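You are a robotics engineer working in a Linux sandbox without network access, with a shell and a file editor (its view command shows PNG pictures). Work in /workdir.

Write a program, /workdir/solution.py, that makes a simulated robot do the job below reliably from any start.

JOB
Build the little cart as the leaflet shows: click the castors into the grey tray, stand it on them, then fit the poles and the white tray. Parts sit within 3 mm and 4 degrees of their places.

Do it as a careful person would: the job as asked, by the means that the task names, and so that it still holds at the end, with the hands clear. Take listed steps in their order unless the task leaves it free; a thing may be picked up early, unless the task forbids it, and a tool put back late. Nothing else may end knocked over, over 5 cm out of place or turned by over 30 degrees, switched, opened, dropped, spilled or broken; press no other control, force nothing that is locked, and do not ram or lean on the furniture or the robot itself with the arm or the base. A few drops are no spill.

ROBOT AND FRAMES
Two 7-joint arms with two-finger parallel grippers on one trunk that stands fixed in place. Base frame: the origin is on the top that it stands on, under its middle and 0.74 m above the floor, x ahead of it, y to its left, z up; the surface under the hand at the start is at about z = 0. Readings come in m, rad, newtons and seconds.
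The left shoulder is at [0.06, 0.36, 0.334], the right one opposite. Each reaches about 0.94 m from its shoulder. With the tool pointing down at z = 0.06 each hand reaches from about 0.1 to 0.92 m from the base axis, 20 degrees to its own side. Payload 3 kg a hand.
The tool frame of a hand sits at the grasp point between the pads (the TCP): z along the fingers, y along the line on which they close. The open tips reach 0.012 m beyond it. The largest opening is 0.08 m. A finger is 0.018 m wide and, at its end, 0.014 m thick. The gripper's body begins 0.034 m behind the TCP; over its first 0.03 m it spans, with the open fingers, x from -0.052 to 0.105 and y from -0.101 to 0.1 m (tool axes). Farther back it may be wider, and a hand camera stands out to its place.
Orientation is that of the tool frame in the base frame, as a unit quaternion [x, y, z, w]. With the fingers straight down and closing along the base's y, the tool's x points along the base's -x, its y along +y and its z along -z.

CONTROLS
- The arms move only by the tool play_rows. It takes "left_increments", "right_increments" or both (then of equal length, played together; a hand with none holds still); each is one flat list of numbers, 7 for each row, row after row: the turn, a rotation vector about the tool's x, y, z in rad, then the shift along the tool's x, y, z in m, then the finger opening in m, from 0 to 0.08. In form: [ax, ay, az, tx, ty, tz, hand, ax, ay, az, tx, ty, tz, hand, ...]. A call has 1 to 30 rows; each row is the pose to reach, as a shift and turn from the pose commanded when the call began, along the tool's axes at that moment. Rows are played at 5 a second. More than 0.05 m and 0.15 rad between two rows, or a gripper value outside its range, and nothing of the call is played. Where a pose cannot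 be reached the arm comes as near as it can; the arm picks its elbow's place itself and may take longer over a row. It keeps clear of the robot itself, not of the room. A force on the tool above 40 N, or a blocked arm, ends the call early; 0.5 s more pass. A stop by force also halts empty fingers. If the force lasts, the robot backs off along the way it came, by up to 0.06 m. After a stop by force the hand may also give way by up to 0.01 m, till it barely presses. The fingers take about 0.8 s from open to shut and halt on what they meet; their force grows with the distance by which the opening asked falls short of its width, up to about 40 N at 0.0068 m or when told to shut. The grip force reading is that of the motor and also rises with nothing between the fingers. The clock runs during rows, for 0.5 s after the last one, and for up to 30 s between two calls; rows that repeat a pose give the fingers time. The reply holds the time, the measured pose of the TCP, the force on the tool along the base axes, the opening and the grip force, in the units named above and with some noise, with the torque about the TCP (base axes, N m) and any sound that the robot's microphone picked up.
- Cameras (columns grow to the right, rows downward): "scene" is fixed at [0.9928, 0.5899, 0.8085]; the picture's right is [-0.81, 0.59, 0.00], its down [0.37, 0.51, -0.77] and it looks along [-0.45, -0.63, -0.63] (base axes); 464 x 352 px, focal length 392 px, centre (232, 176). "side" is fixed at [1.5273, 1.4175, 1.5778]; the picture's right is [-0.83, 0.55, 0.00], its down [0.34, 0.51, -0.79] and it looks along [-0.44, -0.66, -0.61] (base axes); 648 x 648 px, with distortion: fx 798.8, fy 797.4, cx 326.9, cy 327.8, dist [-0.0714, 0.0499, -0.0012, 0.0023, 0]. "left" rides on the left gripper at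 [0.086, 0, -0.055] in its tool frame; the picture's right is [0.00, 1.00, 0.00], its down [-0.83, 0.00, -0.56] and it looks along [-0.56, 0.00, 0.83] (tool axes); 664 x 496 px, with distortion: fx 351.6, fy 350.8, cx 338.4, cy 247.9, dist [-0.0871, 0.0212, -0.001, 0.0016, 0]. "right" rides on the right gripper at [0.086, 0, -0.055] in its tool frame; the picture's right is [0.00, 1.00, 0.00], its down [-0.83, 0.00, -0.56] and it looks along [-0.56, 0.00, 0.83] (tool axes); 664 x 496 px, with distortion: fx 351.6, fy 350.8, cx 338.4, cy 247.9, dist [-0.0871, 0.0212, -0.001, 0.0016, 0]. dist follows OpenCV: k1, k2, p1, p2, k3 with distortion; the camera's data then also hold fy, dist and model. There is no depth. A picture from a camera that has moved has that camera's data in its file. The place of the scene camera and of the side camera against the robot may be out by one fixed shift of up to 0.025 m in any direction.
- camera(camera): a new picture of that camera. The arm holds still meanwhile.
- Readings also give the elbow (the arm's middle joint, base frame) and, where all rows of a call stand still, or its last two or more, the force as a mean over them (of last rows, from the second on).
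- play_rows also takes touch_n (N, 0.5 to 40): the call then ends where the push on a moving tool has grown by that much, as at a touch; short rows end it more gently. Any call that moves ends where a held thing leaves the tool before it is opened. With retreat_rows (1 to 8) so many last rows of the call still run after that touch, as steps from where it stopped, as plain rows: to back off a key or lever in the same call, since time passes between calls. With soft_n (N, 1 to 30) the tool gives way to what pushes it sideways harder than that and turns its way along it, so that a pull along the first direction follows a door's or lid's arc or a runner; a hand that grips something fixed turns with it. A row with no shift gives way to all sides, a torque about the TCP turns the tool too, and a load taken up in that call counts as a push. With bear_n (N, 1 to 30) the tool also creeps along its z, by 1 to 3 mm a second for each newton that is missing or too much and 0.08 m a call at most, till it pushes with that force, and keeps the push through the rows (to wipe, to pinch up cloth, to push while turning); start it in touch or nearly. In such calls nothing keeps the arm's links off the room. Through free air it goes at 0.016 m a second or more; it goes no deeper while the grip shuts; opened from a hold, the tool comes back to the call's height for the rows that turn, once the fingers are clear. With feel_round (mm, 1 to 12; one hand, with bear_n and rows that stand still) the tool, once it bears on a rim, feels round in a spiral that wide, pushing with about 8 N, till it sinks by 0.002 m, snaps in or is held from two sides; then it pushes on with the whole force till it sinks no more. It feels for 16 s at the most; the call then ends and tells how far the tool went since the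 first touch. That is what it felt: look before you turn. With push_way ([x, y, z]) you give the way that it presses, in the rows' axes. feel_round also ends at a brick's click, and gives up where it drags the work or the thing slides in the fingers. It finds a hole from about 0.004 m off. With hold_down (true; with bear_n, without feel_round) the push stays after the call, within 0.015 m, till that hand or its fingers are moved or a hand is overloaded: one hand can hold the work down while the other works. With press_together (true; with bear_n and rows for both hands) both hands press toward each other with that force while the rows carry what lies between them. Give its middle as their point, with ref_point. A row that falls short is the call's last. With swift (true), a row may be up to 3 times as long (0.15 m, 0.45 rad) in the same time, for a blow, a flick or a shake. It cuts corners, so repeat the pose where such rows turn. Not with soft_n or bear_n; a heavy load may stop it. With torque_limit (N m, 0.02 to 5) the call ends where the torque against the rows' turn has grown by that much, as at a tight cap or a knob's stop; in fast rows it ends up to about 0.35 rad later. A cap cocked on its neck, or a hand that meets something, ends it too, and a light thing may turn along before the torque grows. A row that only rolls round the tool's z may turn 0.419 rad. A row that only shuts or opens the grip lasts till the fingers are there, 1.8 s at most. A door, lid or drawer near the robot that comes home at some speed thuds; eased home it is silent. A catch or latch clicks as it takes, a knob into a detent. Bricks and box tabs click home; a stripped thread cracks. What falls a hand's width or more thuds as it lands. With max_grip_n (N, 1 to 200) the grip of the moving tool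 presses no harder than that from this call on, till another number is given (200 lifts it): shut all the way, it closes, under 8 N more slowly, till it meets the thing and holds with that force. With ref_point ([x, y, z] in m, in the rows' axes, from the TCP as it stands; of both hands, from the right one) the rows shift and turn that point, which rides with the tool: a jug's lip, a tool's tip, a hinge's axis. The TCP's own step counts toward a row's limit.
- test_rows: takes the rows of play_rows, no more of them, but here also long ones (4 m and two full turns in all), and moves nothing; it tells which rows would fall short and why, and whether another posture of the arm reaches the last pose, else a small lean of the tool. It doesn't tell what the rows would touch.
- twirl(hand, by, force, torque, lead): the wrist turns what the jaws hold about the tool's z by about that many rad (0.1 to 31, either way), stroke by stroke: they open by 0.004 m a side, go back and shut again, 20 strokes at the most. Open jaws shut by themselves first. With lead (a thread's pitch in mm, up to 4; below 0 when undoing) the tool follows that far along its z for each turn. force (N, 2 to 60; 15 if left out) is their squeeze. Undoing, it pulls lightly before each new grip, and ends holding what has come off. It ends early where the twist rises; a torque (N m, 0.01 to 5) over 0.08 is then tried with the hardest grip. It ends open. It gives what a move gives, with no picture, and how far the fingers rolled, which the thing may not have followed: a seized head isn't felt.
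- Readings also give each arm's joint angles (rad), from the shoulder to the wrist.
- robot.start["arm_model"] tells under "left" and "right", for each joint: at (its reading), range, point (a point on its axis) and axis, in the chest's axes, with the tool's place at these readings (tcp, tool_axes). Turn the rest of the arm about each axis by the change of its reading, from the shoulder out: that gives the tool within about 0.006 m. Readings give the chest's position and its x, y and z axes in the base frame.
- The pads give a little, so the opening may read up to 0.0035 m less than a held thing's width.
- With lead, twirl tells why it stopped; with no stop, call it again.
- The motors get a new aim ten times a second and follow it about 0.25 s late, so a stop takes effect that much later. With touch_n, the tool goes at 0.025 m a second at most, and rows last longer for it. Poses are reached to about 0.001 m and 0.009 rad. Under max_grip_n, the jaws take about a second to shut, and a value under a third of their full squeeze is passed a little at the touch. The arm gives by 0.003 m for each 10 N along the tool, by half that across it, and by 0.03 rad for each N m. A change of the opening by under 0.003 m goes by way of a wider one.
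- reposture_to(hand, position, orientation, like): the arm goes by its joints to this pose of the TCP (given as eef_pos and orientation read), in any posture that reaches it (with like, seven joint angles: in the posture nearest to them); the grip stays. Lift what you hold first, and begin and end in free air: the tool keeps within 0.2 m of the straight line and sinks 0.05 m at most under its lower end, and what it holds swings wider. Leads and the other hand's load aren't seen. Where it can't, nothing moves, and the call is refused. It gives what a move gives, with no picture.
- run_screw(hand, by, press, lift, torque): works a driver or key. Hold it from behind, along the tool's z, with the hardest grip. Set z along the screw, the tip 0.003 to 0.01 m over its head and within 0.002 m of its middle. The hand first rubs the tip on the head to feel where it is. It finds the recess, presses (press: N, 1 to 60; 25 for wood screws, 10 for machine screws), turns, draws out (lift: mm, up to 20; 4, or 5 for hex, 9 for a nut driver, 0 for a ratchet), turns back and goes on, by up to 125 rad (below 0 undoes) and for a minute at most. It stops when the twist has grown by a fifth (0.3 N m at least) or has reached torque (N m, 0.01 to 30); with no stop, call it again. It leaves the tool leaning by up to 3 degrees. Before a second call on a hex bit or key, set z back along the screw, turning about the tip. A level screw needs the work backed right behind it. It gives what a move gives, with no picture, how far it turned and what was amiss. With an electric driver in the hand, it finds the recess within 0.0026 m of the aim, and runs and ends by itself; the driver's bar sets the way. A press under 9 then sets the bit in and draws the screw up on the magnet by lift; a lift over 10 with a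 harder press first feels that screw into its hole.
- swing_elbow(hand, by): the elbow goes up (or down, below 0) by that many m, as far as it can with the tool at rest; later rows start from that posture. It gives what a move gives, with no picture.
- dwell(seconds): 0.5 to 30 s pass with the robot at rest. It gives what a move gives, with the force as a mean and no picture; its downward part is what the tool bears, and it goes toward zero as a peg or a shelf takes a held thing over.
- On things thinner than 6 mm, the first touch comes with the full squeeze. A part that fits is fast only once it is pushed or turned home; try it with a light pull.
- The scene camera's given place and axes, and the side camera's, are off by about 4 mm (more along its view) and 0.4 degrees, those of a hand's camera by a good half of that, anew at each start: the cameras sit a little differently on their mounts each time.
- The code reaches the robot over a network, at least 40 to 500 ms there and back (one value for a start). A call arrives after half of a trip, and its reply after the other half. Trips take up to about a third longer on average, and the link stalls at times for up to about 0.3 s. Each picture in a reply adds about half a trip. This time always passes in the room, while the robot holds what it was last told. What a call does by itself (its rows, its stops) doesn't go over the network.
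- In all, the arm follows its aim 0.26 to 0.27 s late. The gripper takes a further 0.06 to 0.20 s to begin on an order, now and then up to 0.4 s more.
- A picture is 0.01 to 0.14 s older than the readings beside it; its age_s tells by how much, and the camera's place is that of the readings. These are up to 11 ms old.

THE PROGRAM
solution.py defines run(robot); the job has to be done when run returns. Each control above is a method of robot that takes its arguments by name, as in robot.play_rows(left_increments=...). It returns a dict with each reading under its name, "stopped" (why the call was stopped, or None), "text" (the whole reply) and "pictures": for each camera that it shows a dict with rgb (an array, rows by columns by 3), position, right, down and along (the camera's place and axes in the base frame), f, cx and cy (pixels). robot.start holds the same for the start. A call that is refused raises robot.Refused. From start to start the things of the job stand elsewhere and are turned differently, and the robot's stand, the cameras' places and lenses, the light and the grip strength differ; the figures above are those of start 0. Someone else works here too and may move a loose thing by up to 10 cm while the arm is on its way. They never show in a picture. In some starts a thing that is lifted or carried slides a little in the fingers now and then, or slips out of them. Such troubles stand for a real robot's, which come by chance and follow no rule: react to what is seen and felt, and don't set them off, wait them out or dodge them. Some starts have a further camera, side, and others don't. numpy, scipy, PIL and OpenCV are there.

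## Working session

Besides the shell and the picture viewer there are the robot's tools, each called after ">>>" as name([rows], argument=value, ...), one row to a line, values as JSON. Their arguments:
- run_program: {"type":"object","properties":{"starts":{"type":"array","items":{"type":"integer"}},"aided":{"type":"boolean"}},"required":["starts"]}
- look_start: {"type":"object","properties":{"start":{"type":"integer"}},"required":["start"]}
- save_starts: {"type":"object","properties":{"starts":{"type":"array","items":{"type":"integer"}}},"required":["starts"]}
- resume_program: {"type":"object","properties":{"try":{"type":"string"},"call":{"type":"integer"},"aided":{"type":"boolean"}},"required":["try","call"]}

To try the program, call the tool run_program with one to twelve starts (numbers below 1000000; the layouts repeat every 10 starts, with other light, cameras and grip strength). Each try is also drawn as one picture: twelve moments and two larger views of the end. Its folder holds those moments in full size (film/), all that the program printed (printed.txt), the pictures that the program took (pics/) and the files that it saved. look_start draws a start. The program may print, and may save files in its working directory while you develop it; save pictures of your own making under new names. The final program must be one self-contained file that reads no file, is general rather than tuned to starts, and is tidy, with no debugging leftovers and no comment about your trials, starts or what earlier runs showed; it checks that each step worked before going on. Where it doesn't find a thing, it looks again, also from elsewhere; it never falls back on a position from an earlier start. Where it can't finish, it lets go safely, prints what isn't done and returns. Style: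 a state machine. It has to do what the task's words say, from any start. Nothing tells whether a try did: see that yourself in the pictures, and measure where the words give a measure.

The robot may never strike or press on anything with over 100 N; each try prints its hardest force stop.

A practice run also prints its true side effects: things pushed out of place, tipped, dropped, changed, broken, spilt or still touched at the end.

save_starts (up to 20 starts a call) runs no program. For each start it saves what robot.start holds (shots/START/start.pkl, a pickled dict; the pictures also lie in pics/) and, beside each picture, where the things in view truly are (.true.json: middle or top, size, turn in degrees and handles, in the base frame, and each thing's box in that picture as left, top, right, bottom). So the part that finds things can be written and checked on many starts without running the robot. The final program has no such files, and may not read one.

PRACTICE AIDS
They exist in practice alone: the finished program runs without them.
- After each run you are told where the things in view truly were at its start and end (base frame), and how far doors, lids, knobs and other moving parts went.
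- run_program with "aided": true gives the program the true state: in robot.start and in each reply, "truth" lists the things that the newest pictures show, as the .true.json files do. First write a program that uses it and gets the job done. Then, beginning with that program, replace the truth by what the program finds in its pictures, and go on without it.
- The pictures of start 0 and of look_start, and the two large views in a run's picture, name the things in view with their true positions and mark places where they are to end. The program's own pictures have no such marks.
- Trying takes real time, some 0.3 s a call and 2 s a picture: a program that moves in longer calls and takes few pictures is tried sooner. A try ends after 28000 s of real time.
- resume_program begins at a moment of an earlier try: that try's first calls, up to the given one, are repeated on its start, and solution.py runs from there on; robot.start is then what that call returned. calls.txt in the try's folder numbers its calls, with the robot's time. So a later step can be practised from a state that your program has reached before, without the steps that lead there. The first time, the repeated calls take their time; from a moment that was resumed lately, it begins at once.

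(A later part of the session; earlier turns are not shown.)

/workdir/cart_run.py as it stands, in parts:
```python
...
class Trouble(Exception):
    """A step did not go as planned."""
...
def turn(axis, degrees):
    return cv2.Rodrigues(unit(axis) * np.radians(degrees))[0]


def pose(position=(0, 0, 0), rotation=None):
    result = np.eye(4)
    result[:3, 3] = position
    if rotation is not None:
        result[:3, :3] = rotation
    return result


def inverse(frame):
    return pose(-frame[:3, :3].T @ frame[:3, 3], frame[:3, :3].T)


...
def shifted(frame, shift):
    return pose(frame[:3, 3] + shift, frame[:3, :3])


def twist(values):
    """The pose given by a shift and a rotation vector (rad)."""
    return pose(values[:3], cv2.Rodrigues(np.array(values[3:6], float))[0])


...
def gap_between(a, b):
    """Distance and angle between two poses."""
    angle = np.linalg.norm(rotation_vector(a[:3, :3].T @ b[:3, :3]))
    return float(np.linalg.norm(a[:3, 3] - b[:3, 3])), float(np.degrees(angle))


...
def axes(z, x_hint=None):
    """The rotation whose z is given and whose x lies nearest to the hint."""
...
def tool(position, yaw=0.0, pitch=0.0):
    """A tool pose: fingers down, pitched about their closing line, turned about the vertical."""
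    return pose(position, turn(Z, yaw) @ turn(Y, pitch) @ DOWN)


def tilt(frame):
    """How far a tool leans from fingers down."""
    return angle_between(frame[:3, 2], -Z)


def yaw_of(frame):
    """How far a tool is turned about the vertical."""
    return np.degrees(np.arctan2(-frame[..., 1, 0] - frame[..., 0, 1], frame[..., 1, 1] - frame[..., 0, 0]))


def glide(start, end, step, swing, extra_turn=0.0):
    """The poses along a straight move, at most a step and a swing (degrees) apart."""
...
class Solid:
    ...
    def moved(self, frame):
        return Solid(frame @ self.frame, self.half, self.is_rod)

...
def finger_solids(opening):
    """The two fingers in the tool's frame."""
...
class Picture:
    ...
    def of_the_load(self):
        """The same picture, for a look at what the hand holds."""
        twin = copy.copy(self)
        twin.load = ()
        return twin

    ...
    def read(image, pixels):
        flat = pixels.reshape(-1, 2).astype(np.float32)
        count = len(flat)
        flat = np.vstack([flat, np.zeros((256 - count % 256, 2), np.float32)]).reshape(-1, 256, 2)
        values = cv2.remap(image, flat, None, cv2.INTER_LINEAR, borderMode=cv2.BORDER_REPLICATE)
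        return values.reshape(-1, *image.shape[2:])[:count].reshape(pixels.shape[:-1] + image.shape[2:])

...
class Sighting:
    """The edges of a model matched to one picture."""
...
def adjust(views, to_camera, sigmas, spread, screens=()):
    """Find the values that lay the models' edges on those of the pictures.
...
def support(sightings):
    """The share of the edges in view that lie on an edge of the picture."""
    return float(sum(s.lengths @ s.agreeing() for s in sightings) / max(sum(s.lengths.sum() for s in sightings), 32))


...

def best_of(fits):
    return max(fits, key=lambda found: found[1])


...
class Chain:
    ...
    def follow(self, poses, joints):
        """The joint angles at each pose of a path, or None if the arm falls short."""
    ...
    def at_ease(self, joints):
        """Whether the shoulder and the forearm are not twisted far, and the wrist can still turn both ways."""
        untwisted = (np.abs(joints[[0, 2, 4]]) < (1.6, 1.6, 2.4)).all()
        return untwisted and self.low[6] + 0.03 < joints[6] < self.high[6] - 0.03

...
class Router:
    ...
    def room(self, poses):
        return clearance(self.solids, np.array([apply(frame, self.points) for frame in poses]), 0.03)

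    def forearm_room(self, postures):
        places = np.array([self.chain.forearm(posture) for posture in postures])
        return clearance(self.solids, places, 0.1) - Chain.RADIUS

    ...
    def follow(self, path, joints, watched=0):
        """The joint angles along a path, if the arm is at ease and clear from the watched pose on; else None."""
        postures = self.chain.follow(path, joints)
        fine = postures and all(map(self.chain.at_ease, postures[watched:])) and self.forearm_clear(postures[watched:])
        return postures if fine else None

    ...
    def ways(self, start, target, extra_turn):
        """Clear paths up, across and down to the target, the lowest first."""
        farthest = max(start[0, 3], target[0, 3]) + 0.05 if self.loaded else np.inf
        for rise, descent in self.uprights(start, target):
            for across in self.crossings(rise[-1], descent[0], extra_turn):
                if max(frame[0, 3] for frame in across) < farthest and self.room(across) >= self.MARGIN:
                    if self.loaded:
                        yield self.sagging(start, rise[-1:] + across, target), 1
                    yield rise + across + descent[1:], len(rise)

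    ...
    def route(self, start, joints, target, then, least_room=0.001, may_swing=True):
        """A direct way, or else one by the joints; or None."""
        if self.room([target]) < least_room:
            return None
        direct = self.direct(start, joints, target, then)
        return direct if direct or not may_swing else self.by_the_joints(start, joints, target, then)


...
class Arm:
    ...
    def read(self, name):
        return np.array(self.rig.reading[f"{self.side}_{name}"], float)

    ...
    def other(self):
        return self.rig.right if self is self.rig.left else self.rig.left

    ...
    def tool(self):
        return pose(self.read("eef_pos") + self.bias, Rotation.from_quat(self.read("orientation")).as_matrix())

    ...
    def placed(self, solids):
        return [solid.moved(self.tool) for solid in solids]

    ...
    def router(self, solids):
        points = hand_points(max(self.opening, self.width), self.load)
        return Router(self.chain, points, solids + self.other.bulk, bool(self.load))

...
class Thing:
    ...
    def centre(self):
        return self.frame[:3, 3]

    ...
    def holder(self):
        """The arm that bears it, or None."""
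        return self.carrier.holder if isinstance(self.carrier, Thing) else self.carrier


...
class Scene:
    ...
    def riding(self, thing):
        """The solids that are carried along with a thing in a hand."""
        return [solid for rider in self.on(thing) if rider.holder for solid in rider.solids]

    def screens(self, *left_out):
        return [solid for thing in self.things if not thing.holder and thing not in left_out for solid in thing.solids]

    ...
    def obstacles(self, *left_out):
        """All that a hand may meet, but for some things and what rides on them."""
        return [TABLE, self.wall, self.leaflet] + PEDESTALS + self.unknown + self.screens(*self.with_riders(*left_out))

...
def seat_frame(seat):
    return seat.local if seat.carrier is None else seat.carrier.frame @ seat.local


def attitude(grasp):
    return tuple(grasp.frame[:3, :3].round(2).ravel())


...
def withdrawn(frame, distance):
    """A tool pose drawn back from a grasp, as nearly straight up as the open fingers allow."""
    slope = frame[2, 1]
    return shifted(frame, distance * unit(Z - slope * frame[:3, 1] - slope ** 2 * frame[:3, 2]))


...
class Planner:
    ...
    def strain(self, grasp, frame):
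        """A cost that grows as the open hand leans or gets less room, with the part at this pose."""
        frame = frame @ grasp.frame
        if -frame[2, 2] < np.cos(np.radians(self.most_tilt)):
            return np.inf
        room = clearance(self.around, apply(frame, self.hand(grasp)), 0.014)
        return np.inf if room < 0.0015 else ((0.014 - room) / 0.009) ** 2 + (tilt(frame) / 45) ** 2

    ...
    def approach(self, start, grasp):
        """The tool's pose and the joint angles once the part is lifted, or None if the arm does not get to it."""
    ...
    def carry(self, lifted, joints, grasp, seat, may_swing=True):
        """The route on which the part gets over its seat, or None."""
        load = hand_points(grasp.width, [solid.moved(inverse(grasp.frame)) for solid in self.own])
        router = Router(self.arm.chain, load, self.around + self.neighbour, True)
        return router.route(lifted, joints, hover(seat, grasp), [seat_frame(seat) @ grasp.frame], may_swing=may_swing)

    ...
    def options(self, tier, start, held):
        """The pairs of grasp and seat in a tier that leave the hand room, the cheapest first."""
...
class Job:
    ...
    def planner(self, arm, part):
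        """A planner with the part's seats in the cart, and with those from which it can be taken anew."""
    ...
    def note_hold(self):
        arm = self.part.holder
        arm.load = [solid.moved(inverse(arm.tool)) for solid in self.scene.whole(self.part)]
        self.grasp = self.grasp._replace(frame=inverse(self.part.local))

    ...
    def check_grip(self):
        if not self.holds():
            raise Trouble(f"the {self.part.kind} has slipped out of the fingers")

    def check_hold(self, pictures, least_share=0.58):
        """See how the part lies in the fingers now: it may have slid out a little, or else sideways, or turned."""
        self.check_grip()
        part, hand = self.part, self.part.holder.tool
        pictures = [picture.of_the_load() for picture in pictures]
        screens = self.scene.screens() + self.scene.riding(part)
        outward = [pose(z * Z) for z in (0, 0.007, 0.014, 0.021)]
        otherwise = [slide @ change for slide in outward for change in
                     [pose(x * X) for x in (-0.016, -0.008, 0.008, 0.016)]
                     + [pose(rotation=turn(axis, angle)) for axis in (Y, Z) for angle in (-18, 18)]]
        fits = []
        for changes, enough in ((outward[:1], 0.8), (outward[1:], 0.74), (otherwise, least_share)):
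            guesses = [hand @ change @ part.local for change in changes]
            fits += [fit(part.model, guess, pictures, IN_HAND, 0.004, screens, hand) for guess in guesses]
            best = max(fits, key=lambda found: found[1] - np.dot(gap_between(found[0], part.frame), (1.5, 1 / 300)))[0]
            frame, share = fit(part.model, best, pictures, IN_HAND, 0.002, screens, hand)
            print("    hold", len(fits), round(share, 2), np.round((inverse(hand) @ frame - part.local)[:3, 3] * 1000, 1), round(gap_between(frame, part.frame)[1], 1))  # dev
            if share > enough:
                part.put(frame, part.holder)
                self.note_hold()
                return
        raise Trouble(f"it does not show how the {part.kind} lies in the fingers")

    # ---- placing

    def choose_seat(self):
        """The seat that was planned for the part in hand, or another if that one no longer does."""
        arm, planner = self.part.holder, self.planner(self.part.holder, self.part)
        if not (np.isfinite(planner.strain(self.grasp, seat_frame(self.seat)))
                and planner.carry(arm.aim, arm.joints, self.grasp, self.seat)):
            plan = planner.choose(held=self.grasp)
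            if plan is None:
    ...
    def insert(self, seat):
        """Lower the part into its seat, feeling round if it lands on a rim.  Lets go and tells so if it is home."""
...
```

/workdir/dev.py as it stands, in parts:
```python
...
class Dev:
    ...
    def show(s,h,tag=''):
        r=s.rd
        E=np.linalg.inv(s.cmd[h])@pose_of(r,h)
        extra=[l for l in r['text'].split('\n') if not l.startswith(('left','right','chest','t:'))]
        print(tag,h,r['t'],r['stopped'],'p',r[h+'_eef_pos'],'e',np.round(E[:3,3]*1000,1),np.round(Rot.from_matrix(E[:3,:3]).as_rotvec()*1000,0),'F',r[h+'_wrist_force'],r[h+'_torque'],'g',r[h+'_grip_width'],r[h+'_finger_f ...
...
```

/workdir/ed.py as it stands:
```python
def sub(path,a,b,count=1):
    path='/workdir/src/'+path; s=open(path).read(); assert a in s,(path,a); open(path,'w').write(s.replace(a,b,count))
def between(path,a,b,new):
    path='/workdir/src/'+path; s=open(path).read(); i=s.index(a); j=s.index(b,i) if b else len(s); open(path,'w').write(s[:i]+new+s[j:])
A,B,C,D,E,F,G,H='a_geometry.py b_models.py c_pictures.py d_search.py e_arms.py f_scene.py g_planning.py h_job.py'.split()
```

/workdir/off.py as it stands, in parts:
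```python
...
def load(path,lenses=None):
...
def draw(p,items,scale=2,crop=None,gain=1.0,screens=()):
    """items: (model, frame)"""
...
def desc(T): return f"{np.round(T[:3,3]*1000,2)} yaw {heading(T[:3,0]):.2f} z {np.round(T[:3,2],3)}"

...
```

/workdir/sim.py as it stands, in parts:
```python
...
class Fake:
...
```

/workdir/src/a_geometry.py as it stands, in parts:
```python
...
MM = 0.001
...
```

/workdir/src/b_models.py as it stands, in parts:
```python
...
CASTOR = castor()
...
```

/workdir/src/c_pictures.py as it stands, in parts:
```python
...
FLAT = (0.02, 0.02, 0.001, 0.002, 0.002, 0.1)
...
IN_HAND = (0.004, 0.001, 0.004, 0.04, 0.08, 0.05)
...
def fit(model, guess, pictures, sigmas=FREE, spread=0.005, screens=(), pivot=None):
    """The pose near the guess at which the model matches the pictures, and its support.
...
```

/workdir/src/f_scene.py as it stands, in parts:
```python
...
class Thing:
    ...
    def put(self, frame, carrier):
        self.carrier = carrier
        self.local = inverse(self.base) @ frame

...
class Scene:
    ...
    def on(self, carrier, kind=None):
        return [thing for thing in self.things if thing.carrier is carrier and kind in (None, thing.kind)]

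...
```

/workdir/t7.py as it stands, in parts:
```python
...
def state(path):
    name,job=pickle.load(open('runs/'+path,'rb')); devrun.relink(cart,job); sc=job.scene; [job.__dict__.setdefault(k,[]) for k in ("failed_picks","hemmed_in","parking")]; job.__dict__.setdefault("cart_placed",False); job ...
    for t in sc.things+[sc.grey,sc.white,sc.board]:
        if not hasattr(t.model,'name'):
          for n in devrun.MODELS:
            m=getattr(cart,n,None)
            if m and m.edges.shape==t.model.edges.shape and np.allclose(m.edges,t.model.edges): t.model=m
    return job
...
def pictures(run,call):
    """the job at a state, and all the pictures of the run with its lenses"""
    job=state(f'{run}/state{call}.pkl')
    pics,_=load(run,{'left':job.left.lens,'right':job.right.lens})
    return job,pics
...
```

```bash
cd /workdir; for r in 038_start41 038_start45; do grep '^  \[' runs/$r/trace.txt | grep -v 'changed by as mu' | cut -c1-260; done; cat > t69.py <<'E'
from t7 import *
run,call=sys.argv[1],int(sys.argv[2]); ks=[int(a) for a in sys.argv[3:]]
job,pics=pictures(run,call); part=job.part; side=part.holder.side
hand=pics[ks[0]].tool; T=hand@part.local; P=[pics[k] for k in ks]
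for p in P:
    if p.hand!=side: p.robot=list(p.robot)+[s.moved(hand) for s in HAND_SOLIDS+finger_solids(0.0354)]
scr=job.scene.screens()
F,s=fit(part.model,T,P,IN_HAND,0.004,scr,hand); print(s)
ims=[]
for p in P:
    S=Sighting(p,part.model,inverse(p.frame)@F,0.0,scr); F1,s1=fit(part.model,T,[p],NEAR,0.004,scr,hand)
    print(p.hand,len(S.points),round(support([S]),2),round(s1,2),np.round((F1-F)[:3,3]*1000,1),gap_between(F1,F)[1])
    r=0.045*350/np.linalg.norm(p.eye-F[:3,3]); sc=220/r
    ims.append(cv2.resize(draw(p,[(part.model,F)],sc,r,1.0,scr),(440,440)))
cv2.imwrite('v/a.png',np.hstack(ims))
E
python t69.py 038_start45 80 26 27 28; cp v/a.png v/b.png; python t69.py 038_start45 181 52 53 54; python -c "
import cv2,numpy as np; cv2.imwrite('v/a.png',np.vstack([cv2.imread('v/b.png'),cv2.imread('v/a.png')]))"
```

```text
  [45] play_ r 105.0 {'touch_n': 10.0} stopped in row 11 (right hand): the force on the tool passed its limit [0.4101, -0.216, 0.0636] F [-0.2, 0.7, -0.4] [0.01, 0.0, -0.01] g 0.0353 ['heard: snap']
  [61] play_ r 138.0 {'touch_n': 10.0}  [0.5688, -0.2176, 0.0717] F [-2.7, -0.2, 7.9] [-0.08, 0.09, 0.0] g 0.0355 ['heard: snap']
  [97] play_ r 243.7  stopped in row 6 (right hand): the held thing left the tool; the comma [0.5093, -0.0383, 0.0962] F [0.8, 0.2, 0.3] [-0.01, 0.01, -0.01] g 0.0 
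  [164] play_ r 390.8 {'touch_n': 10.0}  [0.4119, 0.03, 0.0648] F [-1.5, -0.5, 4.3] [0.03, -0.07, -0.04] g 0.0356 ['heard: snap']
  [45] play_ r 104.5 {'touch_n': 10.0} stopped in row 11 (right hand): the force on the tool passed its limit [0.3709, -0.2036, 0.0651] F [-0.4, 0.6, -0.9] [0.03, -0.03, 0.01] g 0.0352 ['heard: snap']
0.5389218983043066
right 286 0.76 0.78 [-0.4 -0.1  0.2] 0.40795736984273245
left 264 0.51 0.59 [ 0.6 -0.3 -1.5] 1.5179440358724663
left 197 0.31 0.77 [ 1.   1.3 -1.1] 1.385103382263596
0.5371655484428335
right 284 0.87 0.72 [-0.4  0.4  4.4] 2.0964888878003327
left 280 0.48 0.51 [-0.6  0.2 -0.3] 1.5026228713302328
left 301 0.3 0.63 [ 0.5  1.8 -0.9] 2.0709179864121747
```

View /workdir/v/a.png

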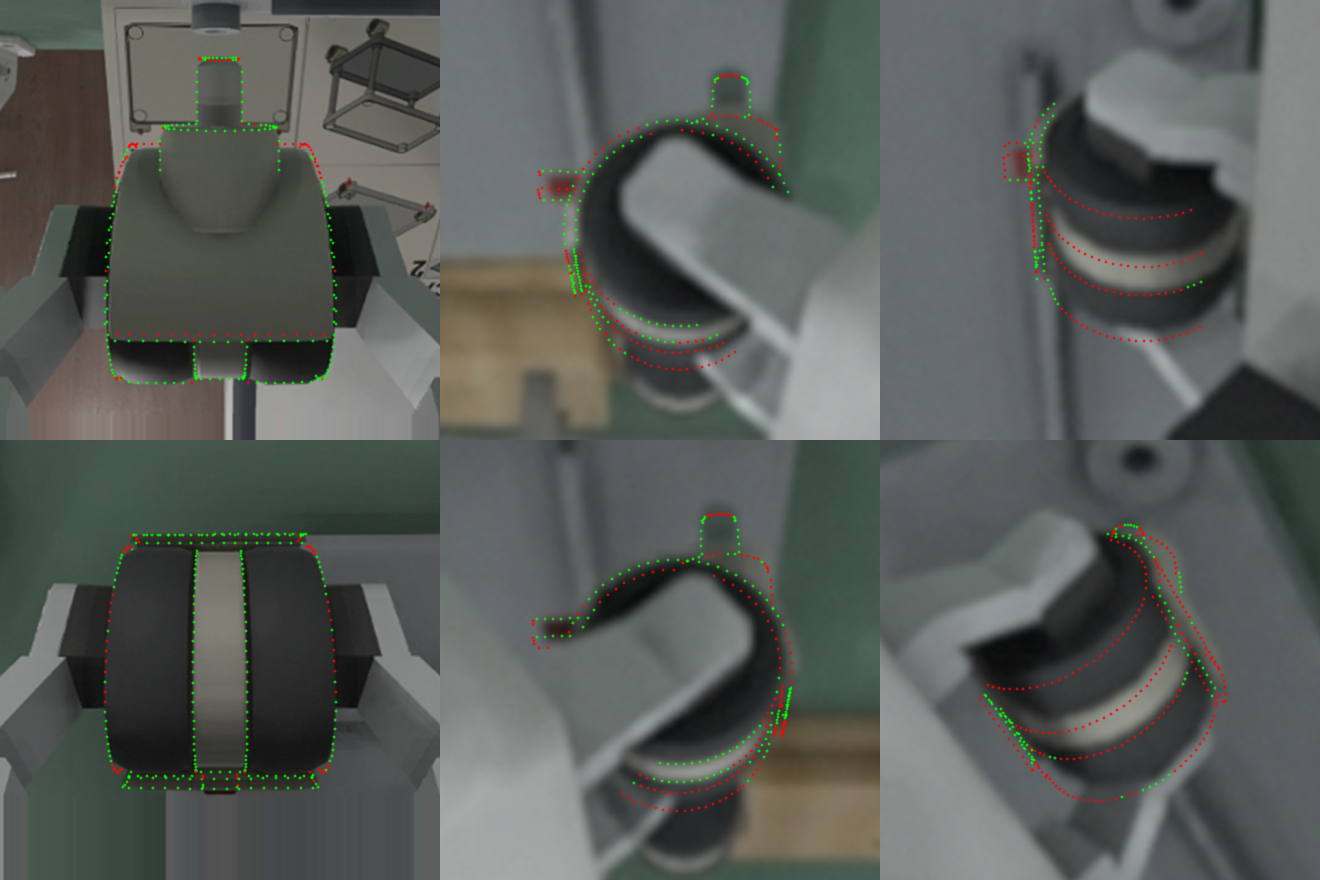

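```bash
cd /workdir; cat > /tmp/e.py <<'E'
import sys; sys.path.insert(0,'/workdir')
from ed import *
sub(C,'''def best_of(fits):''','''def fit_in_hand(model, guess, pictures, spread, screens, hand):
    """The same for a thing in a hand, where the two arms may be a little off against each other.

    Also returns how far each camera stands off its place, across its view and against the first one.
    """
    def offset(values, k):
        return np.r_[values[6 + 2 * k:8 + 2 * k], 0]

    starts, local = [inverse(picture.frame) @ hand for picture in pictures], inverse(hand) @ guess
    plays = [1e-6 if picture.lens is pictures[0].lens else 0.5 * MM for picture in pictures]
    values, sightings = adjust([(picture, model) for picture in pictures],
                               lambda v, k: shifted(starts[k] @ twist(v) @ local, -offset(v, k)),
                               np.r_[IN_HAND, np.repeat(plays, 2)], spread, screens)
    return hand @ twist(values) @ local, support(sightings), [offset(values, k) for k in range(len(pictures))]


def best_of(fits):''')
between(H,'    def check_hold(self','    # ---- placing','''    def check_hold(self, pictures, least_share=0.55):
        """See how the part lies in the fingers now: it may have slid out a little, or else sideways, or turned.

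        The pictures of the two hands are brought to agree on it.
        """
        self.check_grip()
        part, hand = self.part, self.part.holder.tool
        views = [picture.of_the_load() for picture in pictures]
        screens = self.scene.screens() + self.scene.riding(part)
        outward = [pose(z * Z) for z in (0, 0.007, 0.014, 0.021)]
        otherwise = [slide @ change for slide in outward for change in
                     [pose(x * X) for x in (-0.016, -0.008, 0.008, 0.016)]
                     + [pose(rotation=turn(axis, angle)) for axis in (Y, Z) for angle in (-18, 18)]]
        fits = []
        for changes, enough in ((outward[:1], 0.8), (outward[1:], 0.74), (otherwise, least_share)):
            guesses = [hand @ change @ part.local for change in changes]
            fits += [fit_in_hand(part.model, guess, views, 0.004, screens, hand) for guess in guesses]
            best = max(fits, key=lambda found: found[1] - np.dot(gap_between(found[0], part.frame), (1.5, 1 / 300)))[0]
            frame, share, offsets = fit_in_hand(part.model, best, views, 0.002, screens, hand)
            print("    hold", len(fits), round(share, 2), np.round((inverse(hand) @ frame - part.local)[:3, 3] * 1000, 1), round(gap_between(frame, part.frame)[1], 1), np.round(np.array(offsets)[1:, :2].ravel() * 1000, 1))  # dev
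            if share > enough:
                for picture, offset in zip(pictures, offsets):
                    picture.given = picture.given @ pose(offset)
                part.put(frame, part.holder)
                self.note_hold()
                return
        raise Trouble(f"it does not show how the {part.kind} lies in the fingers")

''')
E
python /tmp/e.py; cat > t70.py <<'E'
from t7 import *
import re
for run in sys.argv[1:]:
    tr=open(f'runs/{run}/trace.txt').read(); S=re.findall(r'== (\w+) call (\d+) pic (\d+)',tr); allp=None
    for (n,c,k),(_,_,k2) in zip(S,S[1:]):
        if n!='place' or int(k2)-int(k)<3: continue
        job=state(f'{run}/state{c}.pkl')
        if allp is None: allp,_=load(run,{'left':job.left.lens,'right':job.right.lens})
        P=allp[int(k):int(k2)]; arm=job.part.holder; job.rig.reading=P[0].rd; arm.bias=arm.bias+P[0].tool[:3,3]-arm.tool[:3,3]
        for p in P:
            p.load=arm.placed(arm.load)
            if p.hand!=arm.side: p.robot=list(p.robot)+arm.solids
        print(run,c,job.part.kind)
        try: job.check_hold(P)
        except Trouble as e: print(e); continue
        car=job.seat.carrier; b=car.frame
        for Q in (P,P[:1],P[1:]):
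            F,s=fit(car.model,b,Q,FLAT,0.004,job.scene.screens(car)); print('      tray',round(s,2),np.round((F@job.seat.local-b@job.seat.local)[:3,3]*1000,1),end='')
        print()
E
python t70.py 038_start45 038_start41 038_start43 038_start49 037_start41
```

```text
038_start45 80 castor
    hold 1 0.54 [0.4 0.  0. ] 1.4 [ 0.1 -0.1 -0.1  0.1]
    hold 4 0.54 [0.4 0.  0. ] 1.4 [ 0.1 -0.1 -0.1  0.1]
    hold 36 0.55 [ 0.5  0.  -0. ] 1.3 [ 0.1 -0.1 -0.1  0.1]
it does not show how the castor lies in the fingers
038_start45 94 castor
    hold 1 0.52 [0.1 0.1 0. ] 1.3 [ 0.1  0.  -0.1  0. ]
    hold 4 0.63 [ 2.2 -0.5  1.6] 3.5 [-0.1 -0.2  0.   0.1]
    hold 36 0.63 [ 2.2 -0.5  1.6] 3.5 [-0.1 -0.2  0.   0.1]
      tray 0.43 [-0.5 -0.3  1.8]      tray 0.74 [-1.  -0.3  1.6]      tray 0.92 [ 0.   0.2 -0.4]
038_start45 181 castor
    hold 1 0.54 [-0.7 -0.3 -0.4] 2.6 [0.  0.  0.  0.1]
    hold 4 0.56 [-2.4 -0.2  1.2] 10.2 [-0.2  0.   0.2  0.2]
    hold 36 0.67 [-2.8  0.   2. ] 16.2 [-0.1 -0.1 -0.1  0.3]
      tray 0.83 [ 2.1  0.2 -0.5]      tray 0.98 [ 1.8 -0.4  0.4]      tray 0.84 [ 2.2  0.4 -0.3]
038_start45 192 castor
    hold 1 0.53 [ 2.5  0.  -2.8] 2.0 [-0.  -0.  -0.1 -0. ]
    hold 4 0.53 [ 2.5  0.  -2.8] 2.0 [-0.  -0.  -0.1 -0. ]
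    hold 36 0.53 [ 2.5  0.  -2.8] 2.0 [-0.  -0.  -0.1 -0. ]
it does not show how the castor lies in the fingers
038_start45 207 castor
    hold 1 0.5 [ 2.5  0.  -2.8] 2.6 [ 0.  -0.1  0.   0. ]
    hold 4 0.5 [ 2.5  0.  -2.8] 2.6 [ 0.  -0.1  0.   0. ]
    hold 36 0.49 [ 2.3 -0.2 -2.8] 2.7 [ 0.1 -0.1  0.1  0. ]
it does not show how the castor lies in the fingers
038_start45 269 castor
    hold 1 0.56 [-0.1 -0.4 -0. ] 1.9 [ 0.1 -0.1 -0.2  0. ]
    hold 4 0.56 [ 0.1 -0.3 -0.1] 1.1 [ 0.1 -0.  -0.3  0. ]
    hold 36 0.58 [ 0.1 -0.4 -0.1] 0.8 [ 0.  -0.  -0.3  0. ]
      tray 0.84 [ 0.1  0.  -0.2]      tray 1.0 [-0.3 -0.2  0.3]      tray 0.87 [ 0.3 -0.3 -0.6]
038_start45 286 castor
    hold 1 0.54 [-0.  -0.2 -0.2] 2.0 [ 0.1 -0.   0.   0. ]
    hold 4 0.56 [ 0.  -0.2 -0.2] 0.9 [ 0.  0. -0.  0.]
    hold 36 0.55 [ 0.  -0.1 -0.2] 0.9 [ 0. -0. -0.  0.]
it does not show how the castor lies in the fingers
038_start45 347 castor
    hold 1 0.57 [-0.2 -0.5  0.4] 1.6 [ 0.1 -0.1 -0.2  0.1]
    hold 4 0.58 [-0.2 -0.6  0.4] 1.2 [ 0.  -0.1 -0.2  0.1]
    hold 36 0.68 [-1.7  0.   1.9] 13.6 [-0.2 -0.  -0.1  0.2]
      tray 0.82 [-0.2  0.4 -0.3]      tray 1.0 [-0.7  0.   0.2]      tray 0.84 [-0.1  0.2 -0.5]
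037_start41 179 castor
    hold 1 0.78 [-1.5  0.3  1.6] 3.9 [0.2 0.  0.3 0.2]
    hold 4 0.78 [-1.5  0.3  1.6] 3.9 [0.2 0.  0.3 0.2]
      tray 0.88 [ 0.8 -0.   0.1]      tray 0.78 [1.1 1.4 0.2]      tray 0.88 [ 0.8 -0.1  0. ]
```

```bash
cd /workdir; sed -i 's/else 0.5 \* MM for picture in pictures/else 2 * MM for picture in pictures/' src/c_pictures.py; python t70.py 038_start45 037_start41
```

```text
038_start45 80 castor
    hold 1 0.7 [ 0.6 -0.2 -0. ] 1.6 [-0.3  1.4 -0.8  1.5]
    hold 4 0.7 [ 0.6 -0.2 -0. ] 1.6 [-0.3  1.4 -0.8  1.5]
    hold 36 0.69 [ 0.6 -0.2 -0.1] 1.6 [-0.2  1.3 -0.8  1.5]
      tray 0.83 [ 0.1  0.  -0.1]      tray 0.77 [-0.2 -0.  -0.2]      tray 0.91 [ 0.2 -0.1 -0.6]
038_start45 94 castor
    hold 1 0.67 [-0.  -0.1  0.1] 1.1 [ 0.1 -0.  -0.5  2.4]
    hold 4 0.67 [-0.  -0.1  0.1] 1.1 [ 0.1 -0.  -0.5  2.4]
    hold 36 0.67 [-0.  -0.1  0.1] 1.1 [ 0.1 -0.  -0.5  2.4]
      tray 0.62 [-0.4 -0.4  1.8]      tray 0.74 [-1.  -0.3  1.6]      tray 0.72 [-1.  -2.4 -0.6]
038_start45 181 castor
    hold 1 0.63 [-0.7 -0.1 -0.5] 3.7 [0.6 0.1 0.7 1.8]
    hold 4 0.63 [-0.7 -0.1 -0.5] 3.7 [0.6 0.1 0.7 1.8]
    hold 36 0.63 [-0.7 -0.1 -0.5] 3.7 [0.6 0.1 0.7 1.8]
      tray 0.79 [ 2.3 -1.8 -0.9]      tray 0.98 [ 1.8 -0.4  0.4]      tray 0.79 [ 2.5 -1.6 -0.7]
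038_start45 192 castor
    hold 1 0.68 [ 2.4  0.1 -2.7] 2.2 [-0.2 -0.3 -1.1  2.1]
    hold 4 0.68 [ 2.4  0.1 -2.7] 2.2 [-0.2 -0.3 -1.1  2.1]
    hold 36 0.67 [ 2.4  0.1 -2.7] 2.3 [-0.2 -0.3 -1.1  2.1]
      tray 0.62 [ 0.2 -1.5 -0.5]      tray 0.76 [-0.3 -3.8  0. ]      tray 0.69 [-0.5 -2.4 -0.9]
038_start45 207 castor
    hold 1 0.67 [ 2.3  0.  -2.7] 2.4 [ 0.2 -0.3 -1.2  1.9]
    hold 4 0.67 [ 2.3  0.  -2.7] 2.4 [ 0.2 -0.3 -1.2  1.9]
    hold 36 0.66 [ 2.3  0.  -2.7] 2.5 [ 0.1 -0.4 -1.2  1.9]
      tray 0.6 [-1.1 -2.  -0.3]      tray 0.73 [-0.5 -3.1 -0.1]      tray 0.64 [ 0.2 -0.5 -0.4]
038_start45 269 castor
    hold 1 0.62 [-0.8 -0.4 -1.8] 1.3 [-1.   0.2 -1.   1.9]
    hold 4 0.71 [-0.3 -0.3  0.2] 1.0 [-0.5  1.4 -0.6  1.7]
    hold 36 0.71 [-0.3 -0.3  0.2] 1.0 [-0.5  1.4 -0.6  1.7]
      tray 0.9 [-0.3 -1.8  0.1]      tray 1.0 [-0.3 -0.2  0.3]      tray 0.89 [-0.2 -2.  -0.2]
038_start45 286 castor
    hold 1 0.62 [-1.6 -0.3 -1.5] 1.2 [-0.9 -0.4 -1.4  1.6]
    hold 4 0.71 [-0.5 -0.2  0.3] 1.3 [-0.3  1.5 -0.5  1.7]
    hold 36 0.71 [-0.5 -0.2  0.3] 1.3 [-0.3  1.5 -0.5  1.7]
      tray 0.89 [-0.6 -1.3  0.5]      tray 1.0 [-0.6 -0.2  0.4]      tray 0.88 [-0.5 -1.5  0.3]
038_start45 347 castor
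    hold 1 0.63 [-0.6 -0.5 -1.3] 1.2 [-0.7  0.4 -0.7  2.1]
    hold 4 0.7 [-0.3 -0.3  0.5] 1.3 [ 0.3 -0.4 -0.8  1.8]
    hold 36 0.7 [-0.3 -0.3  0.5] 1.3 [ 0.3 -0.4 -0.8  1.8]
      tray 0.63 [-0.7  2.8  0.3]      tray 1.0 [-0.7  0.   0.2]      tray 0.58 [ 0.7  1.3 -0.4]
037_start41 179 castor
    hold 1 0.81 [-1.   0.3  1.4] 3.7 [0.7 0.6 0.8 0.8]
      tray 0.85 [ 1.1 -0.8  0.2]      tray 0.78 [1.1 1.4 0.2]      tray 0.87 [ 1.2 -0.7  0.2]
```

```bash
cd /workdir; cat > /tmp/e.py <<'E'
import sys; sys.path.insert(0,'/workdir')
from ed import *
between(C,'def fit_in_hand(','def best_of(fits)','''def fit_in_hand(model, guess, pictures, spread, screens, hand):
    """The same for a thing in a hand, where the two arms may be a little off against each other.

    Also returns how far each picture's camera stands off its place, against the first one's.
    """
    def to_camera(values, k):
        return inverse(shifted(pictures[k].frame, foreign[k] * values[6:])) @ hand @ twist(values) @ local

    foreign, local = [picture.lens is not pictures[0].lens for picture in pictures], inverse(hand) @ guess
    values, sightings = adjust([(picture, model) for picture in pictures], to_camera,
                               IN_HAND + (0.002,) * 3, spread, screens)
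    return hand @ twist(values) @ local, support(sightings), np.outer(foreign, values[6:])


''')
sub(H,'picture.given = picture.given @ pose(offset)','picture.given = shifted(picture.given, offset)')
sub(H,'np.round(np.array(offsets)[1:, :2].ravel() * 1000, 1)','np.round(offsets[-1] * 1000, 1)')
E
python /tmp/e.py;  python t70.py 038_start45 037_start41
```

```text
038_start45 80 castor
    hold 1 0.7 [ 0.6 -0.2 -0. ] 1.6 [-0.5 -0.8  1.4]
    hold 4 0.7 [ 0.6 -0.2 -0. ] 1.6 [-0.5 -0.8  1.4]
    hold 36 0.7 [ 0.5 -0.2 -0. ] 1.6 [-0.5 -0.8  1.4]
      tray 0.86 [ 0.1  0.  -0.1]      tray 0.77 [-0.2 -0.  -0.2]      tray 0.9 [ 0.2  0.  -0.5]
038_start45 94 castor
    hold 1 0.7 [-0.  -0.2  0.1] 1.2 [-0.5 -1.2  2. ]
    hold 4 0.7 [-0.  -0.2  0.1] 1.2 [-0.5 -1.2  2. ]
    hold 36 0.7 [-0.  -0.2  0.1] 1.2 [-0.5 -1.2  2. ]
      tray 0.87 [-0.6 -0.4  1.8]      tray 0.74 [-1.  -0.3  1.6]      tray 0.91 [-0.7 -1.5  0.8]
038_start45 181 castor
    hold 1 0.71 [-0.6  0.2 -0.5] 3.7 [-0.8 -1.1  2.3]
    hold 4 0.71 [-0.6  0.2 -0.5] 3.7 [-0.8 -1.1  2.3]
    hold 36 0.71 [-0.6  0.2 -0.5] 3.7 [-0.8 -1.1  2.3]
      tray 0.85 [ 1.5 -1.3  1. ]      tray 0.98 [ 1.8 -0.4  0.4]      tray 0.82 [ 1.4 -1.5  0.8]
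038_start45 192 castor
    hold 1 0.68 [ 2.2 -0.1 -2.6] 2.8 [-1.1 -1.1  1.8]
    hold 4 0.68 [ 2.2 -0.1 -2.6] 2.8 [-1.1 -1.1  1.8]
    hold 36 0.68 [ 2.2 -0.  -2.7] 2.4 [-1.1 -1.1  1.8]
      tray 0.85 [-1.  -2.5  0.6]      tray 0.76 [-0.3 -3.8  0. ]      tray 0.85 [-1.1 -2.6  0.5]
038_start45 207 castor
    hold 1 0.66 [ 2.1 -0.2 -2.7] 1.7 [-1.2 -1.   1.8]
    hold 4 0.66 [ 2.1 -0.2 -2.7] 1.7 [-1.2 -1.   1.8]
    hold 36 0.72 [ 2.5  0.  -2.6] 12.8 [-0.9 -0.7  2.1]
      tray 0.82 [-1.  -1.6  1. ]      tray 0.73 [-0.5 -3.1 -0.1]      tray 0.81 [-1.  -1.7  0.8]
038_start45 269 castor
    hold 1 0.6 [-0.4 -0.4 -2. ] 1.9 [-0.5 -1.7  0.7]
    hold 4 0.69 [-0.3 -0.4  0.1] 1.7 [-0.7 -1.   1.5]
    hold 36 0.69 [-0.3 -0.4  0.1] 1.7 [-0.7 -1.   1.5]
      tray 0.9 [-0.4 -1.8  0.4]      tray 1.0 [-0.3 -0.2  0.3]      tray 0.88 [-0.4 -2.   0.2]
038_start45 286 castor
    hold 1 0.64 [-1.8 -0.3 -1.4] 0.6 [-1.6 -1.2  0.9]
    hold 4 0.71 [-0.3 -0.2  0.1] 1.6 [-0.4 -1.   1.6]
    hold 36 0.71 [-0.3 -0.2  0.1] 1.6 [-0.4 -1.   1.6]
      tray 0.89 [-0.6 -1.6  0.7]      tray 1.0 [-0.6 -0.2  0.4]      tray 0.88 [-0.5 -1.8  0.5]
038_start45 347 castor
    hold 1 0.62 [-0.5 -0.5 -1.5] 2.1 [-0.6 -1.8  1.1]
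    hold 4 0.75 [-0.4 -0.2  0.5] 0.5 [-0.8 -0.9  1.5]
      tray 0.87 [-0.8 -1.5  0.2]      tray 1.0 [-0.7  0.   0.2]      tray 0.85 [-0.8 -1.6  0.1]
037_start41 179 castor
    hold 1 0.8 [-0.9  0.3  1.3] 3.8 [ 0.8 -0.4  0.8]
      tray 0.85 [ 1.1 -0.6  0.5]      tray 0.78 [1.1 1.4 0.2]      tray 0.88 [ 1.2 -0.5  0.6]
```

```bash
cd /workdir; sed -i 's/least_share=0.55/least_share=0.58/' src/h_job.py; cat t49.py; cat t65.py; grep -n 'fit castor' runs/038_start41/trace.txt | sed -n 9,20p | cut -c1-150;  f(){ sed -n '/^stray/,$p' runs/$1/trace.txt | grep  '^stray\|^plan\|laid\|^[a-z_]*:\|== fetch\|left the' | sed 's/stopped in row/row/; s/(right hand): the force on the tool changed by as mu./touch/' | cut -c1-200; }; f 038_start43; f 038_start49
```

```text
from t27 import *
from sim import Fake
import re
def ident(run,call,k=0):
    job=state(f'{run}/state{call}.pkl'); job.scene.unknown=[]; job.fake=Fake(job)
    tr=open(f'runs/{run}/trace.txt').read()
    tr=tr[tr.index(f'call {call} pic'):]
    return job,tr
if __name__=='__main__':
  for run,call in (('032_start12',124),('032_start24',120)):
    job,tr=ident(run,call)
    print(run,[(t.kind,t.centre.round(3)) for t in job.scene.things]); print('leaflet',job.scene.leaflet.frame,job.scene.leaflet.half)
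    for part in job.scene.on(None,'castor'):
        for arm in (job.right,job.left): why(job,arm,part)
from t64 import *
out=[]
for i,c in enumerate(cases()):
    if i%2!=int(sys.argv[1]): continue
    t=time.time(); T,s=locate_castor(c['near'],c['P'],c['screens'],c['floors']); out.append((c['run'],c['call'],c['near'],c['c'],c['z'],c['share'],T,s,time.time()-t))
    if s<0.65 or s<c['share']-0.03: print(c['run'],c['call'],c['near'],round(c['share'],2),round(s,2),desc(T))
print(np.mean([o[7] for o in out]), np.mean([o[8] for o in out]))
41:    fit castor pic24 [0.73] moved 1.1 0.6 -> [ 327.34 -522.71   20.04] yaw -179.28 z [-0.9886  0.1271  0.0807]
42:    fit castor pic24 [0.71] moved 0.5 0.1 -> [ 327.44 -522.62   19.53] yaw -179.29 z [-0.9885  0.127   0.0822]
43:    fit castor pic25 [0.67, 0.66] moved 0.6 1.3 -> [ 327.77 -522.3    19.94] yaw 169.73 z [-0.9882  0.1189  0.0967]
44:    fit castor pic25 [0.67, 0.67] moved 0.6 1.0 -> [ 327.38 -522.39   20.33] yaw 169.04 z [-0.9896  0.1196  0.0799]
52:    fit castor pic29 [0.8] moved 2.1 2.6 -> [507.26 -40.22  51.57] yaw -160.13 z [-0.9401 -0.3268  0.0975]
53:    fit castor pic29 [0.82] moved 0.2 4.6 -> [507.35 -40.2   51.42] yaw -160.39 z [-0.9297 -0.3228  0.1775]
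66:    fit castor pic38 [0.74] moved 1.2 0.7 -> [ 707.66 -195.23   18.61] yaw 80.32 z [0.096  0.9706 0.2206]
67:    fit castor pic38 [0.75] moved 0.2 0.5 -> [ 707.48 -195.22   18.54] yaw 82.60 z [0.0992 0.9704 0.2203]
68:    fit castor pic39 [0.69, 0.72] moved 1.1 0.2 -> [ 708.31 -195.36   19.23] yaw 83.47 z [0.1001 0.9705 0.2192]
69:    fit castor pic39 [0.63, 0.64] moved 0.2 0.6 -> [ 708.12 -195.33   19.29] yaw 86.10 z [0.1008 0.9705 0.2191]
78:    fit castor pic42 [0.81] moved 1.8 1.7 -> [ 633.89 -357.32   53.85] yaw -150.53 z [-0.0232 -0.0192 -0.9995]
79:    fit castor pic42 [0.79] moved 0.3 0.5 -> [ 633.95 -357.27   54.11] yaw -150.57 z [-0.0316 -0.0235 -0.9992]
stray [ 0.5426 -0.6109  0.0205] [ 0.5423 -0.6101  0.0198] [ 0.5583 -0.8257  0.0809] 0.7931650259114931
stray [ 0.513  -0.4424  0.0323] [ 0.5101 -0.4435  0.0415] [ 0.8126 -0.0144 -0.5826] 0.8210225196500206
stray [ 0.3277 -0.3588  0.0205] [ 0.3347 -0.3594  0.0227] [-0.7045  0.0945 -0.7034] 0.8307546577938417
plan right castor [ 0.3347 -0.3594  0.0227] tilts 24 25 (np.float64(0.058), np.float64(0.043890640824571586), 6, True) [ 0.4938 -0.1423  0.0512]
== fetch_castor call 95 pic 30 t 242 real 218 cpu 40
plan right castor [ 0.3347 -0.359   0.0223] tilts 20 20 (np.float64(0.058), np.float64(0.04370017308525566), 6, True) [ 0.4938 -0.1423  0.0512]
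== fetch_castor call 103 pic 31 t 270 real 251 cpu 56
plan right castor [ 0.5101 -0.4435  0.0415] tilts 26 35 (0.056, 0.036, 0.3, False) [ 0.4825 -0.1423  0.0512]
  laid [ 0.4821 -0.1416  0.0529] [ 0.7105  0.0034 -0.7037]
stray [ 0.4825 -0.1423  0.0512] [ 0.4822 -0.1402  0.053 ] [ 0.7077 -0.002  -0.7065] 0.7984145252511156
== fetch_castor call 119 pic 35 t 321 real 324 cpu 73
plan right castor [ 0.3348 -0.3595  0.0227] tilts 24 25 (np.float64(0.058), np.float64(0.043890640824571586), 6, True) [ 0.4825 -0.0323  0.0513]
== fetch_castor call 133 pic 36 t 362 real 364 cpu 91
plan right castor [ 0.3349 -0.3589  0.0223] tilts 19 20 (np.float64(0.058), np.float64(0.04370017308525566), 6, True) [ 0.4938 -0.0323  0.0513]
== fetch_castor call 141 pic 37 t 389 real 393 cpu 105
plan right castor [ 0.4822 -0.1402  0.053 ] tilts 25 20 (0.056, 0.036, 0.3, False) [ 0.5562 -0.2102  0.0693]
== fetch_castor call 156 pic 40 t 426 real 428 cpu 111
plan right castor [ 0.3349 -0.359   0.0227] tilts 24 25 (np.float64(0.058), np.float64(0.043890640824571586), 6, True) [ 0.494  -0.1424  0.0511]
== fetch_castor call 171 pic 41 t 464 real 466 cpu 128
plan right castor [ 0.3348 -0.3589  0.0223] tilts 19 20 (np.float64(0.058), np.float64(0.04370017308525566), 6, True) [ 0.494  -0.1424  0.0511]
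  laid [ 0.4936 -0.1425  0.0528] [-0.7101  0.0012 -0.7041]
stray [ 0.494  -0.1424  0.0511] [ 0.4932 -0.1479  0.0527] [-0.7149 -0.0222 -0.6989] 0.7725828606850421
== fetch_castor call 208 pic 45 t 535 real 531 cpu 143
plan right castor [ 0.4932 -0.1479  0.0527] tilts 16 30 (0.056, 0.036, 0.3, False) [0.4001 0.0354 0.0692]
fetch_castor: the castor has slipped out of the fingers
  [218] play_ r 558.7  row 1 (right hand): the held thing left the tool; the comma [0.4939, -0.1481, 0.0967] F [0.7, -0.1, -0.7] [-0.02, 0.03, -0.03] g 0.0 
== fetch_castor call 229 pic 51 t 585 real 570 cpu 145
stray [ 0.5438 -0.612   0.0205] [ 0.5427 -0.61    0.0207] [ 0.5591 -0.8254  0.0786] 0.7983931272493495
stray [ 0.4981 -0.1524  0.0496] [ 0.4981 -0.1481  0.052 ] [-0.7062 -0.0319 -0.7073] 0.7555033442119112
plan right castor [ 0.4981 -0.1481  0.052 ] tilts 5 40 (0.056, 0.036, 0.3, False) [0.4003 0.0355 0.0696]
== fetch_castor call 254 pic 58 t 643 real 631 cpu 150
plan right castor [ 0.5427 -0.61    0.0207] tilts 25 70 (0.056, 0.036, 2.3, False) [ 0.6335 -0.4377  0.0518]
== fetch_castor call 278 pic 62 t 702 real 694 cpu 156
plan right castor [ 0.6328 -0.4386  0.0523] tilts 0 0 (0.056, 0.036, 0.0, False) [0.5569 0.0354 0.0694]
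finish: stopped on purpose
stray [ 0.3744 -0.592   0.0205] [ 0.3733 -0.5927  0.0203] [-0.7335 -0.6494  0.2007] 0.6607678386151606
plan right castor [ 0.3733 -0.5927  0.0203] tilts 12 5 (0.056, 0.036, 0.3, False) [ 0.485  -0.0235  0.0513]
  laid [ 0.4842 -0.0236  0.05  ] [-0.9946  0.0534  0.0891]
stray [ 0.485  -0.0235  0.0513] [ 0.4838 -0.0238  0.0504] [-0.9948  0.0554  0.085 ] 0.7226033266146138
== fetch_castor call 130 pic 29 t 260 real 245 cpu 32
plan right castor [ 0.4838 -0.0238  0.0504] tilts 55 40 (0.056, 0.036, 0.3, False) [0.5484 0.0413 0.0694]
finish: stopped on purpose
```

```bash
cd /workdir; cat > t71.py <<'E'
from sim import *
for c in (95,103,133,141,171):
    job=state(f'038_start43/state{c}.pkl'); arm=job.right; sc=job.scene; T=job.failed_picks[-1]; W=withdrawn(T,LIFT)
    r=arm.router(sc.obstacles())
    print(c,desc(arm.aim),arm.joints,'opening',arm.opening,arm.width)
    path=glide(arm.aim,W,0.011,7)+[T]; Q=arm.chain.follow(path,arm.joints)
    print('  room',np.round([r.room([p])*1000 for p in path],1))
    print('  ',Q and ([arm.chain.at_ease(q) for q in Q][-1],np.round([r.forearm_room([q])*1000 for q in Q]),Q[-1]), r.route(arm.aim,arm.joints,W,[T]) is not None)
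    if not Q: print([bool(arm.chain.follow(path[:k+1],arm.joints)) for k in range(len(path))])
E
python t71.py
```

```text
95 [ 329.97 -374.32   76.1 ] yaw 171.45 z [ 0.286  0.285 -0.915] [ 0.093 -0.047 -0.061  2.976  1.904  0.293 -1.738] opening 0.058 0.058
  room [19.8  5.8]
   (np.True_, array([35., 14.]), array([ 0.0755,  0.1752, -0.0386,  2.8689,  2.2002,  0.3555, -2.0439])) True
103 [ 340.63 -311.43  164.45] yaw -7.99 z [-0.075 -0.327 -0.942] [ 0.314 -0.386 -0.021  2.95  -0.428  0.801 -2.377] opening 0.058 0.058
  room [30.  30.  27.6 23.4 20.3 17.5 14.8 12.4 10.3  6.2]
   (np.True_, array([35., 35., 35., 35., 35., 35., 31., 27., 24., 21.]), array([ 0.1037,  0.1707, -0.1115,  2.8837, -1.1072,  0.3527, -1.9223])) True
133 [ 330.76 -374.67   75.9 ] yaw 172.04 z [ 0.281  0.29  -0.915] [ 0.066 -0.044 -0.04   2.974  1.88   0.298 -1.726] opening 0.058 0.0576
  room [19.3  5.7]
   (np.True_, array([35., 13.]), array([ 0.0539,  0.1758, -0.018 ,  2.8677,  2.1763,  0.3515, -2.0278])) True
141 [ 340.64 -311.47  164.25] yaw -7.97 z [-0.073 -0.325 -0.943] [ 0.309 -0.386 -0.017  2.953 -0.428  0.796 -2.377] opening 0.058 0.0576
  room [30.  30.  27.7 23.4 20.3 17.5 14.9 12.5 10.5  6. ]
   (np.True_, array([35., 35., 35., 35., 35., 34., 30., 27., 23., 21.]), array([ 0.0926,  0.1703, -0.104 ,  2.8838, -1.1228,  0.3496, -1.9112])) True
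171 [ 331.27 -374.08   75.42] yaw 172.02 z [ 0.281  0.292 -0.914] [ 0.072 -0.042 -0.047  2.974  1.883  0.302 -1.731] opening 0.058 0.0574
  room [19.2  5.7]
   (np.True_, array([35., 13.]), array([ 0.0622,  0.1757, -0.0252,  2.8683,  2.1811,  0.3543, -2.0313])) True
```

```bash
cd /workdir; cat > /tmp/e.py <<'E'
import sys; sys.path.insert(0,'/workdir')
from ed import *
sub(E,'''        """Clear paths up, across and down to the target, the lowest first."""
''','''        """Clear paths to the target: straight if it is near; then up, across and down, the lowest first."""
        if not extra_turn and (np.array(gap_between(start, target)) < (0.12, 10)).all():
            straight = glide(start, target, self.DESCENT_STEP, 7)
            if self.room(straight) > np.clip(self.room([start, target]) - 0.002, 0.005, self.MARGIN):
                yield straight, 0
''')
E
python /tmp/e.py; cat > t72.py <<'E'
from sim import *
job,pics=pictures('038_start41',63); sc=job.scene; arm=job.right
job.rig.reading=pics[23].rd; arm.aim=arm.tool; Fake(job)
s=[t for t in sc.on(None,'stray') if t.centre[0]<0.4][0]; s.kind,s.model='castor',CASTOR; s.put(pose([0.3269,-0.5225,0.021],axes([-0.9899,0.1217,0.0723],-Z)),None)
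pl=job.planner(arm,s); seen={}
for g,seat in pl.options(2,s.frame,None)[:300]:
    w=attitude(g)
    if w not in seen: seen[w]=pl.approach(s.frame,g); T=s.frame@g.frame; print('grasp',round(tilt(T)),round(yaw_of(T)),g[1:],seen[w] and seen[w][1], round(pl.strain(g,s.frame),2))
    else: continue
    if seen[w]:
        r=pl.carry(*seen[w],g,seat); print('   ',seat_frame(seat)[:3,3],r and (len(r.path),len(r.stops)))
show(job,arm,s)
E
python t72.py
```

```text
grasp 6 173 (0.056, 0.036, 0.3, False) None 0.2
grasp 4 -7 (0.056, 0.036, 0.3, False) [-1.1178  0.0558  0.513   2.9355 -0.2852  0.2275 -0.2023] 0.17
    [ 0.5089 -0.0387  0.052 ] (12, 7)
grasp 6 -7 (0.056, 0.036, 0.3, False) None 0.2
grasp 16 173 (0.056, 0.036, 0.3, False) None 0.44
grasp 16 -7 (0.056, 0.036, 0.3, False) None 0.44
grasp 26 173 (0.056, 0.036, 0.3, False) None 0.76
grasp 26 -7 (0.056, 0.036, 0.3, False) None 0.76
grasp 36 173 (0.056, 0.036, 0.3, False) None 1.14
grasp 36 -7 (0.044, 0.036, 1.0, False) None 1.17
grasp 4 173 (0.056, 0.036, 0.0, False) [-0.4794  0.0742 -0.0805  2.9343 -0.1261  0.1999 -3.4545] 1.89
    [ 0.5089 -0.0387  0.052 ] (12, 7)
grasp 46 173 (0.056, 0.036, 0.3, False) None 1.62
grasp 4 -167 (np.float64(0.059), np.float64(0.04474554596961597), 6, True) None 0.04
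grasp 11 -167 (np.float64(0.059), np.float64(0.04477976049330201), 6, True) None 0.28
grasp 4 13 (np.float64(0.059), np.float64(0.04474554596967152), 6, True) [-1.0332  0.0364  0.4488  2.9396 -0.2153  0.2365 -0.6   ] 0.04
    [ 0.5089 -0.0387  0.052 ] (12, 7)
grasp 11 13 (np.float64(0.059), np.float64(0.04477976049335787), 6, True) None 0.28
grasp 4 -97 (np.float64(0.061), np.float64(0.0469869027804573), 5.0, True) [-0.5712  0.0143  0.0076  2.949  -0.1291  0.2452  1.2559] 0.02
    [ 0.5089 -0.0387  0.052 ] (12, 8)
grasp 4 83 (np.float64(0.061), np.float64(0.04698690278040829), 5.0, True) [-0.5717  0.0143  0.0074  2.9489 -0.13    0.2451 -1.8855] 0.02
    [ 0.5089 -0.0387  0.052 ] (12, 7)
grasp 16 -96 (np.float64(0.061), np.float64(0.04698690278044774), 5.0, True) None 0.57
grasp 19 13 (np.float64(0.059), np.float64(0.044734640250934), 6, True) [-0.9608  0.1003  0.4279  2.7711 -0.3022  0.6108 -0.4782] 0.83
    [ 0.5089 -0.0387  0.052 ] (25, 0)
right castor [ 0.3269 -0.5225  0.021 ] [-0.9899  0.1217  0.0723] time 0.3 13.3 [2, 48, 218] 287
   tilts 4 5 yaws -7 -1 (0.056, 0.036, 0.3) seat None [ 0.5089 -0.0387  0.052 ] [-0.9959  0.0112  0.09  ]
```

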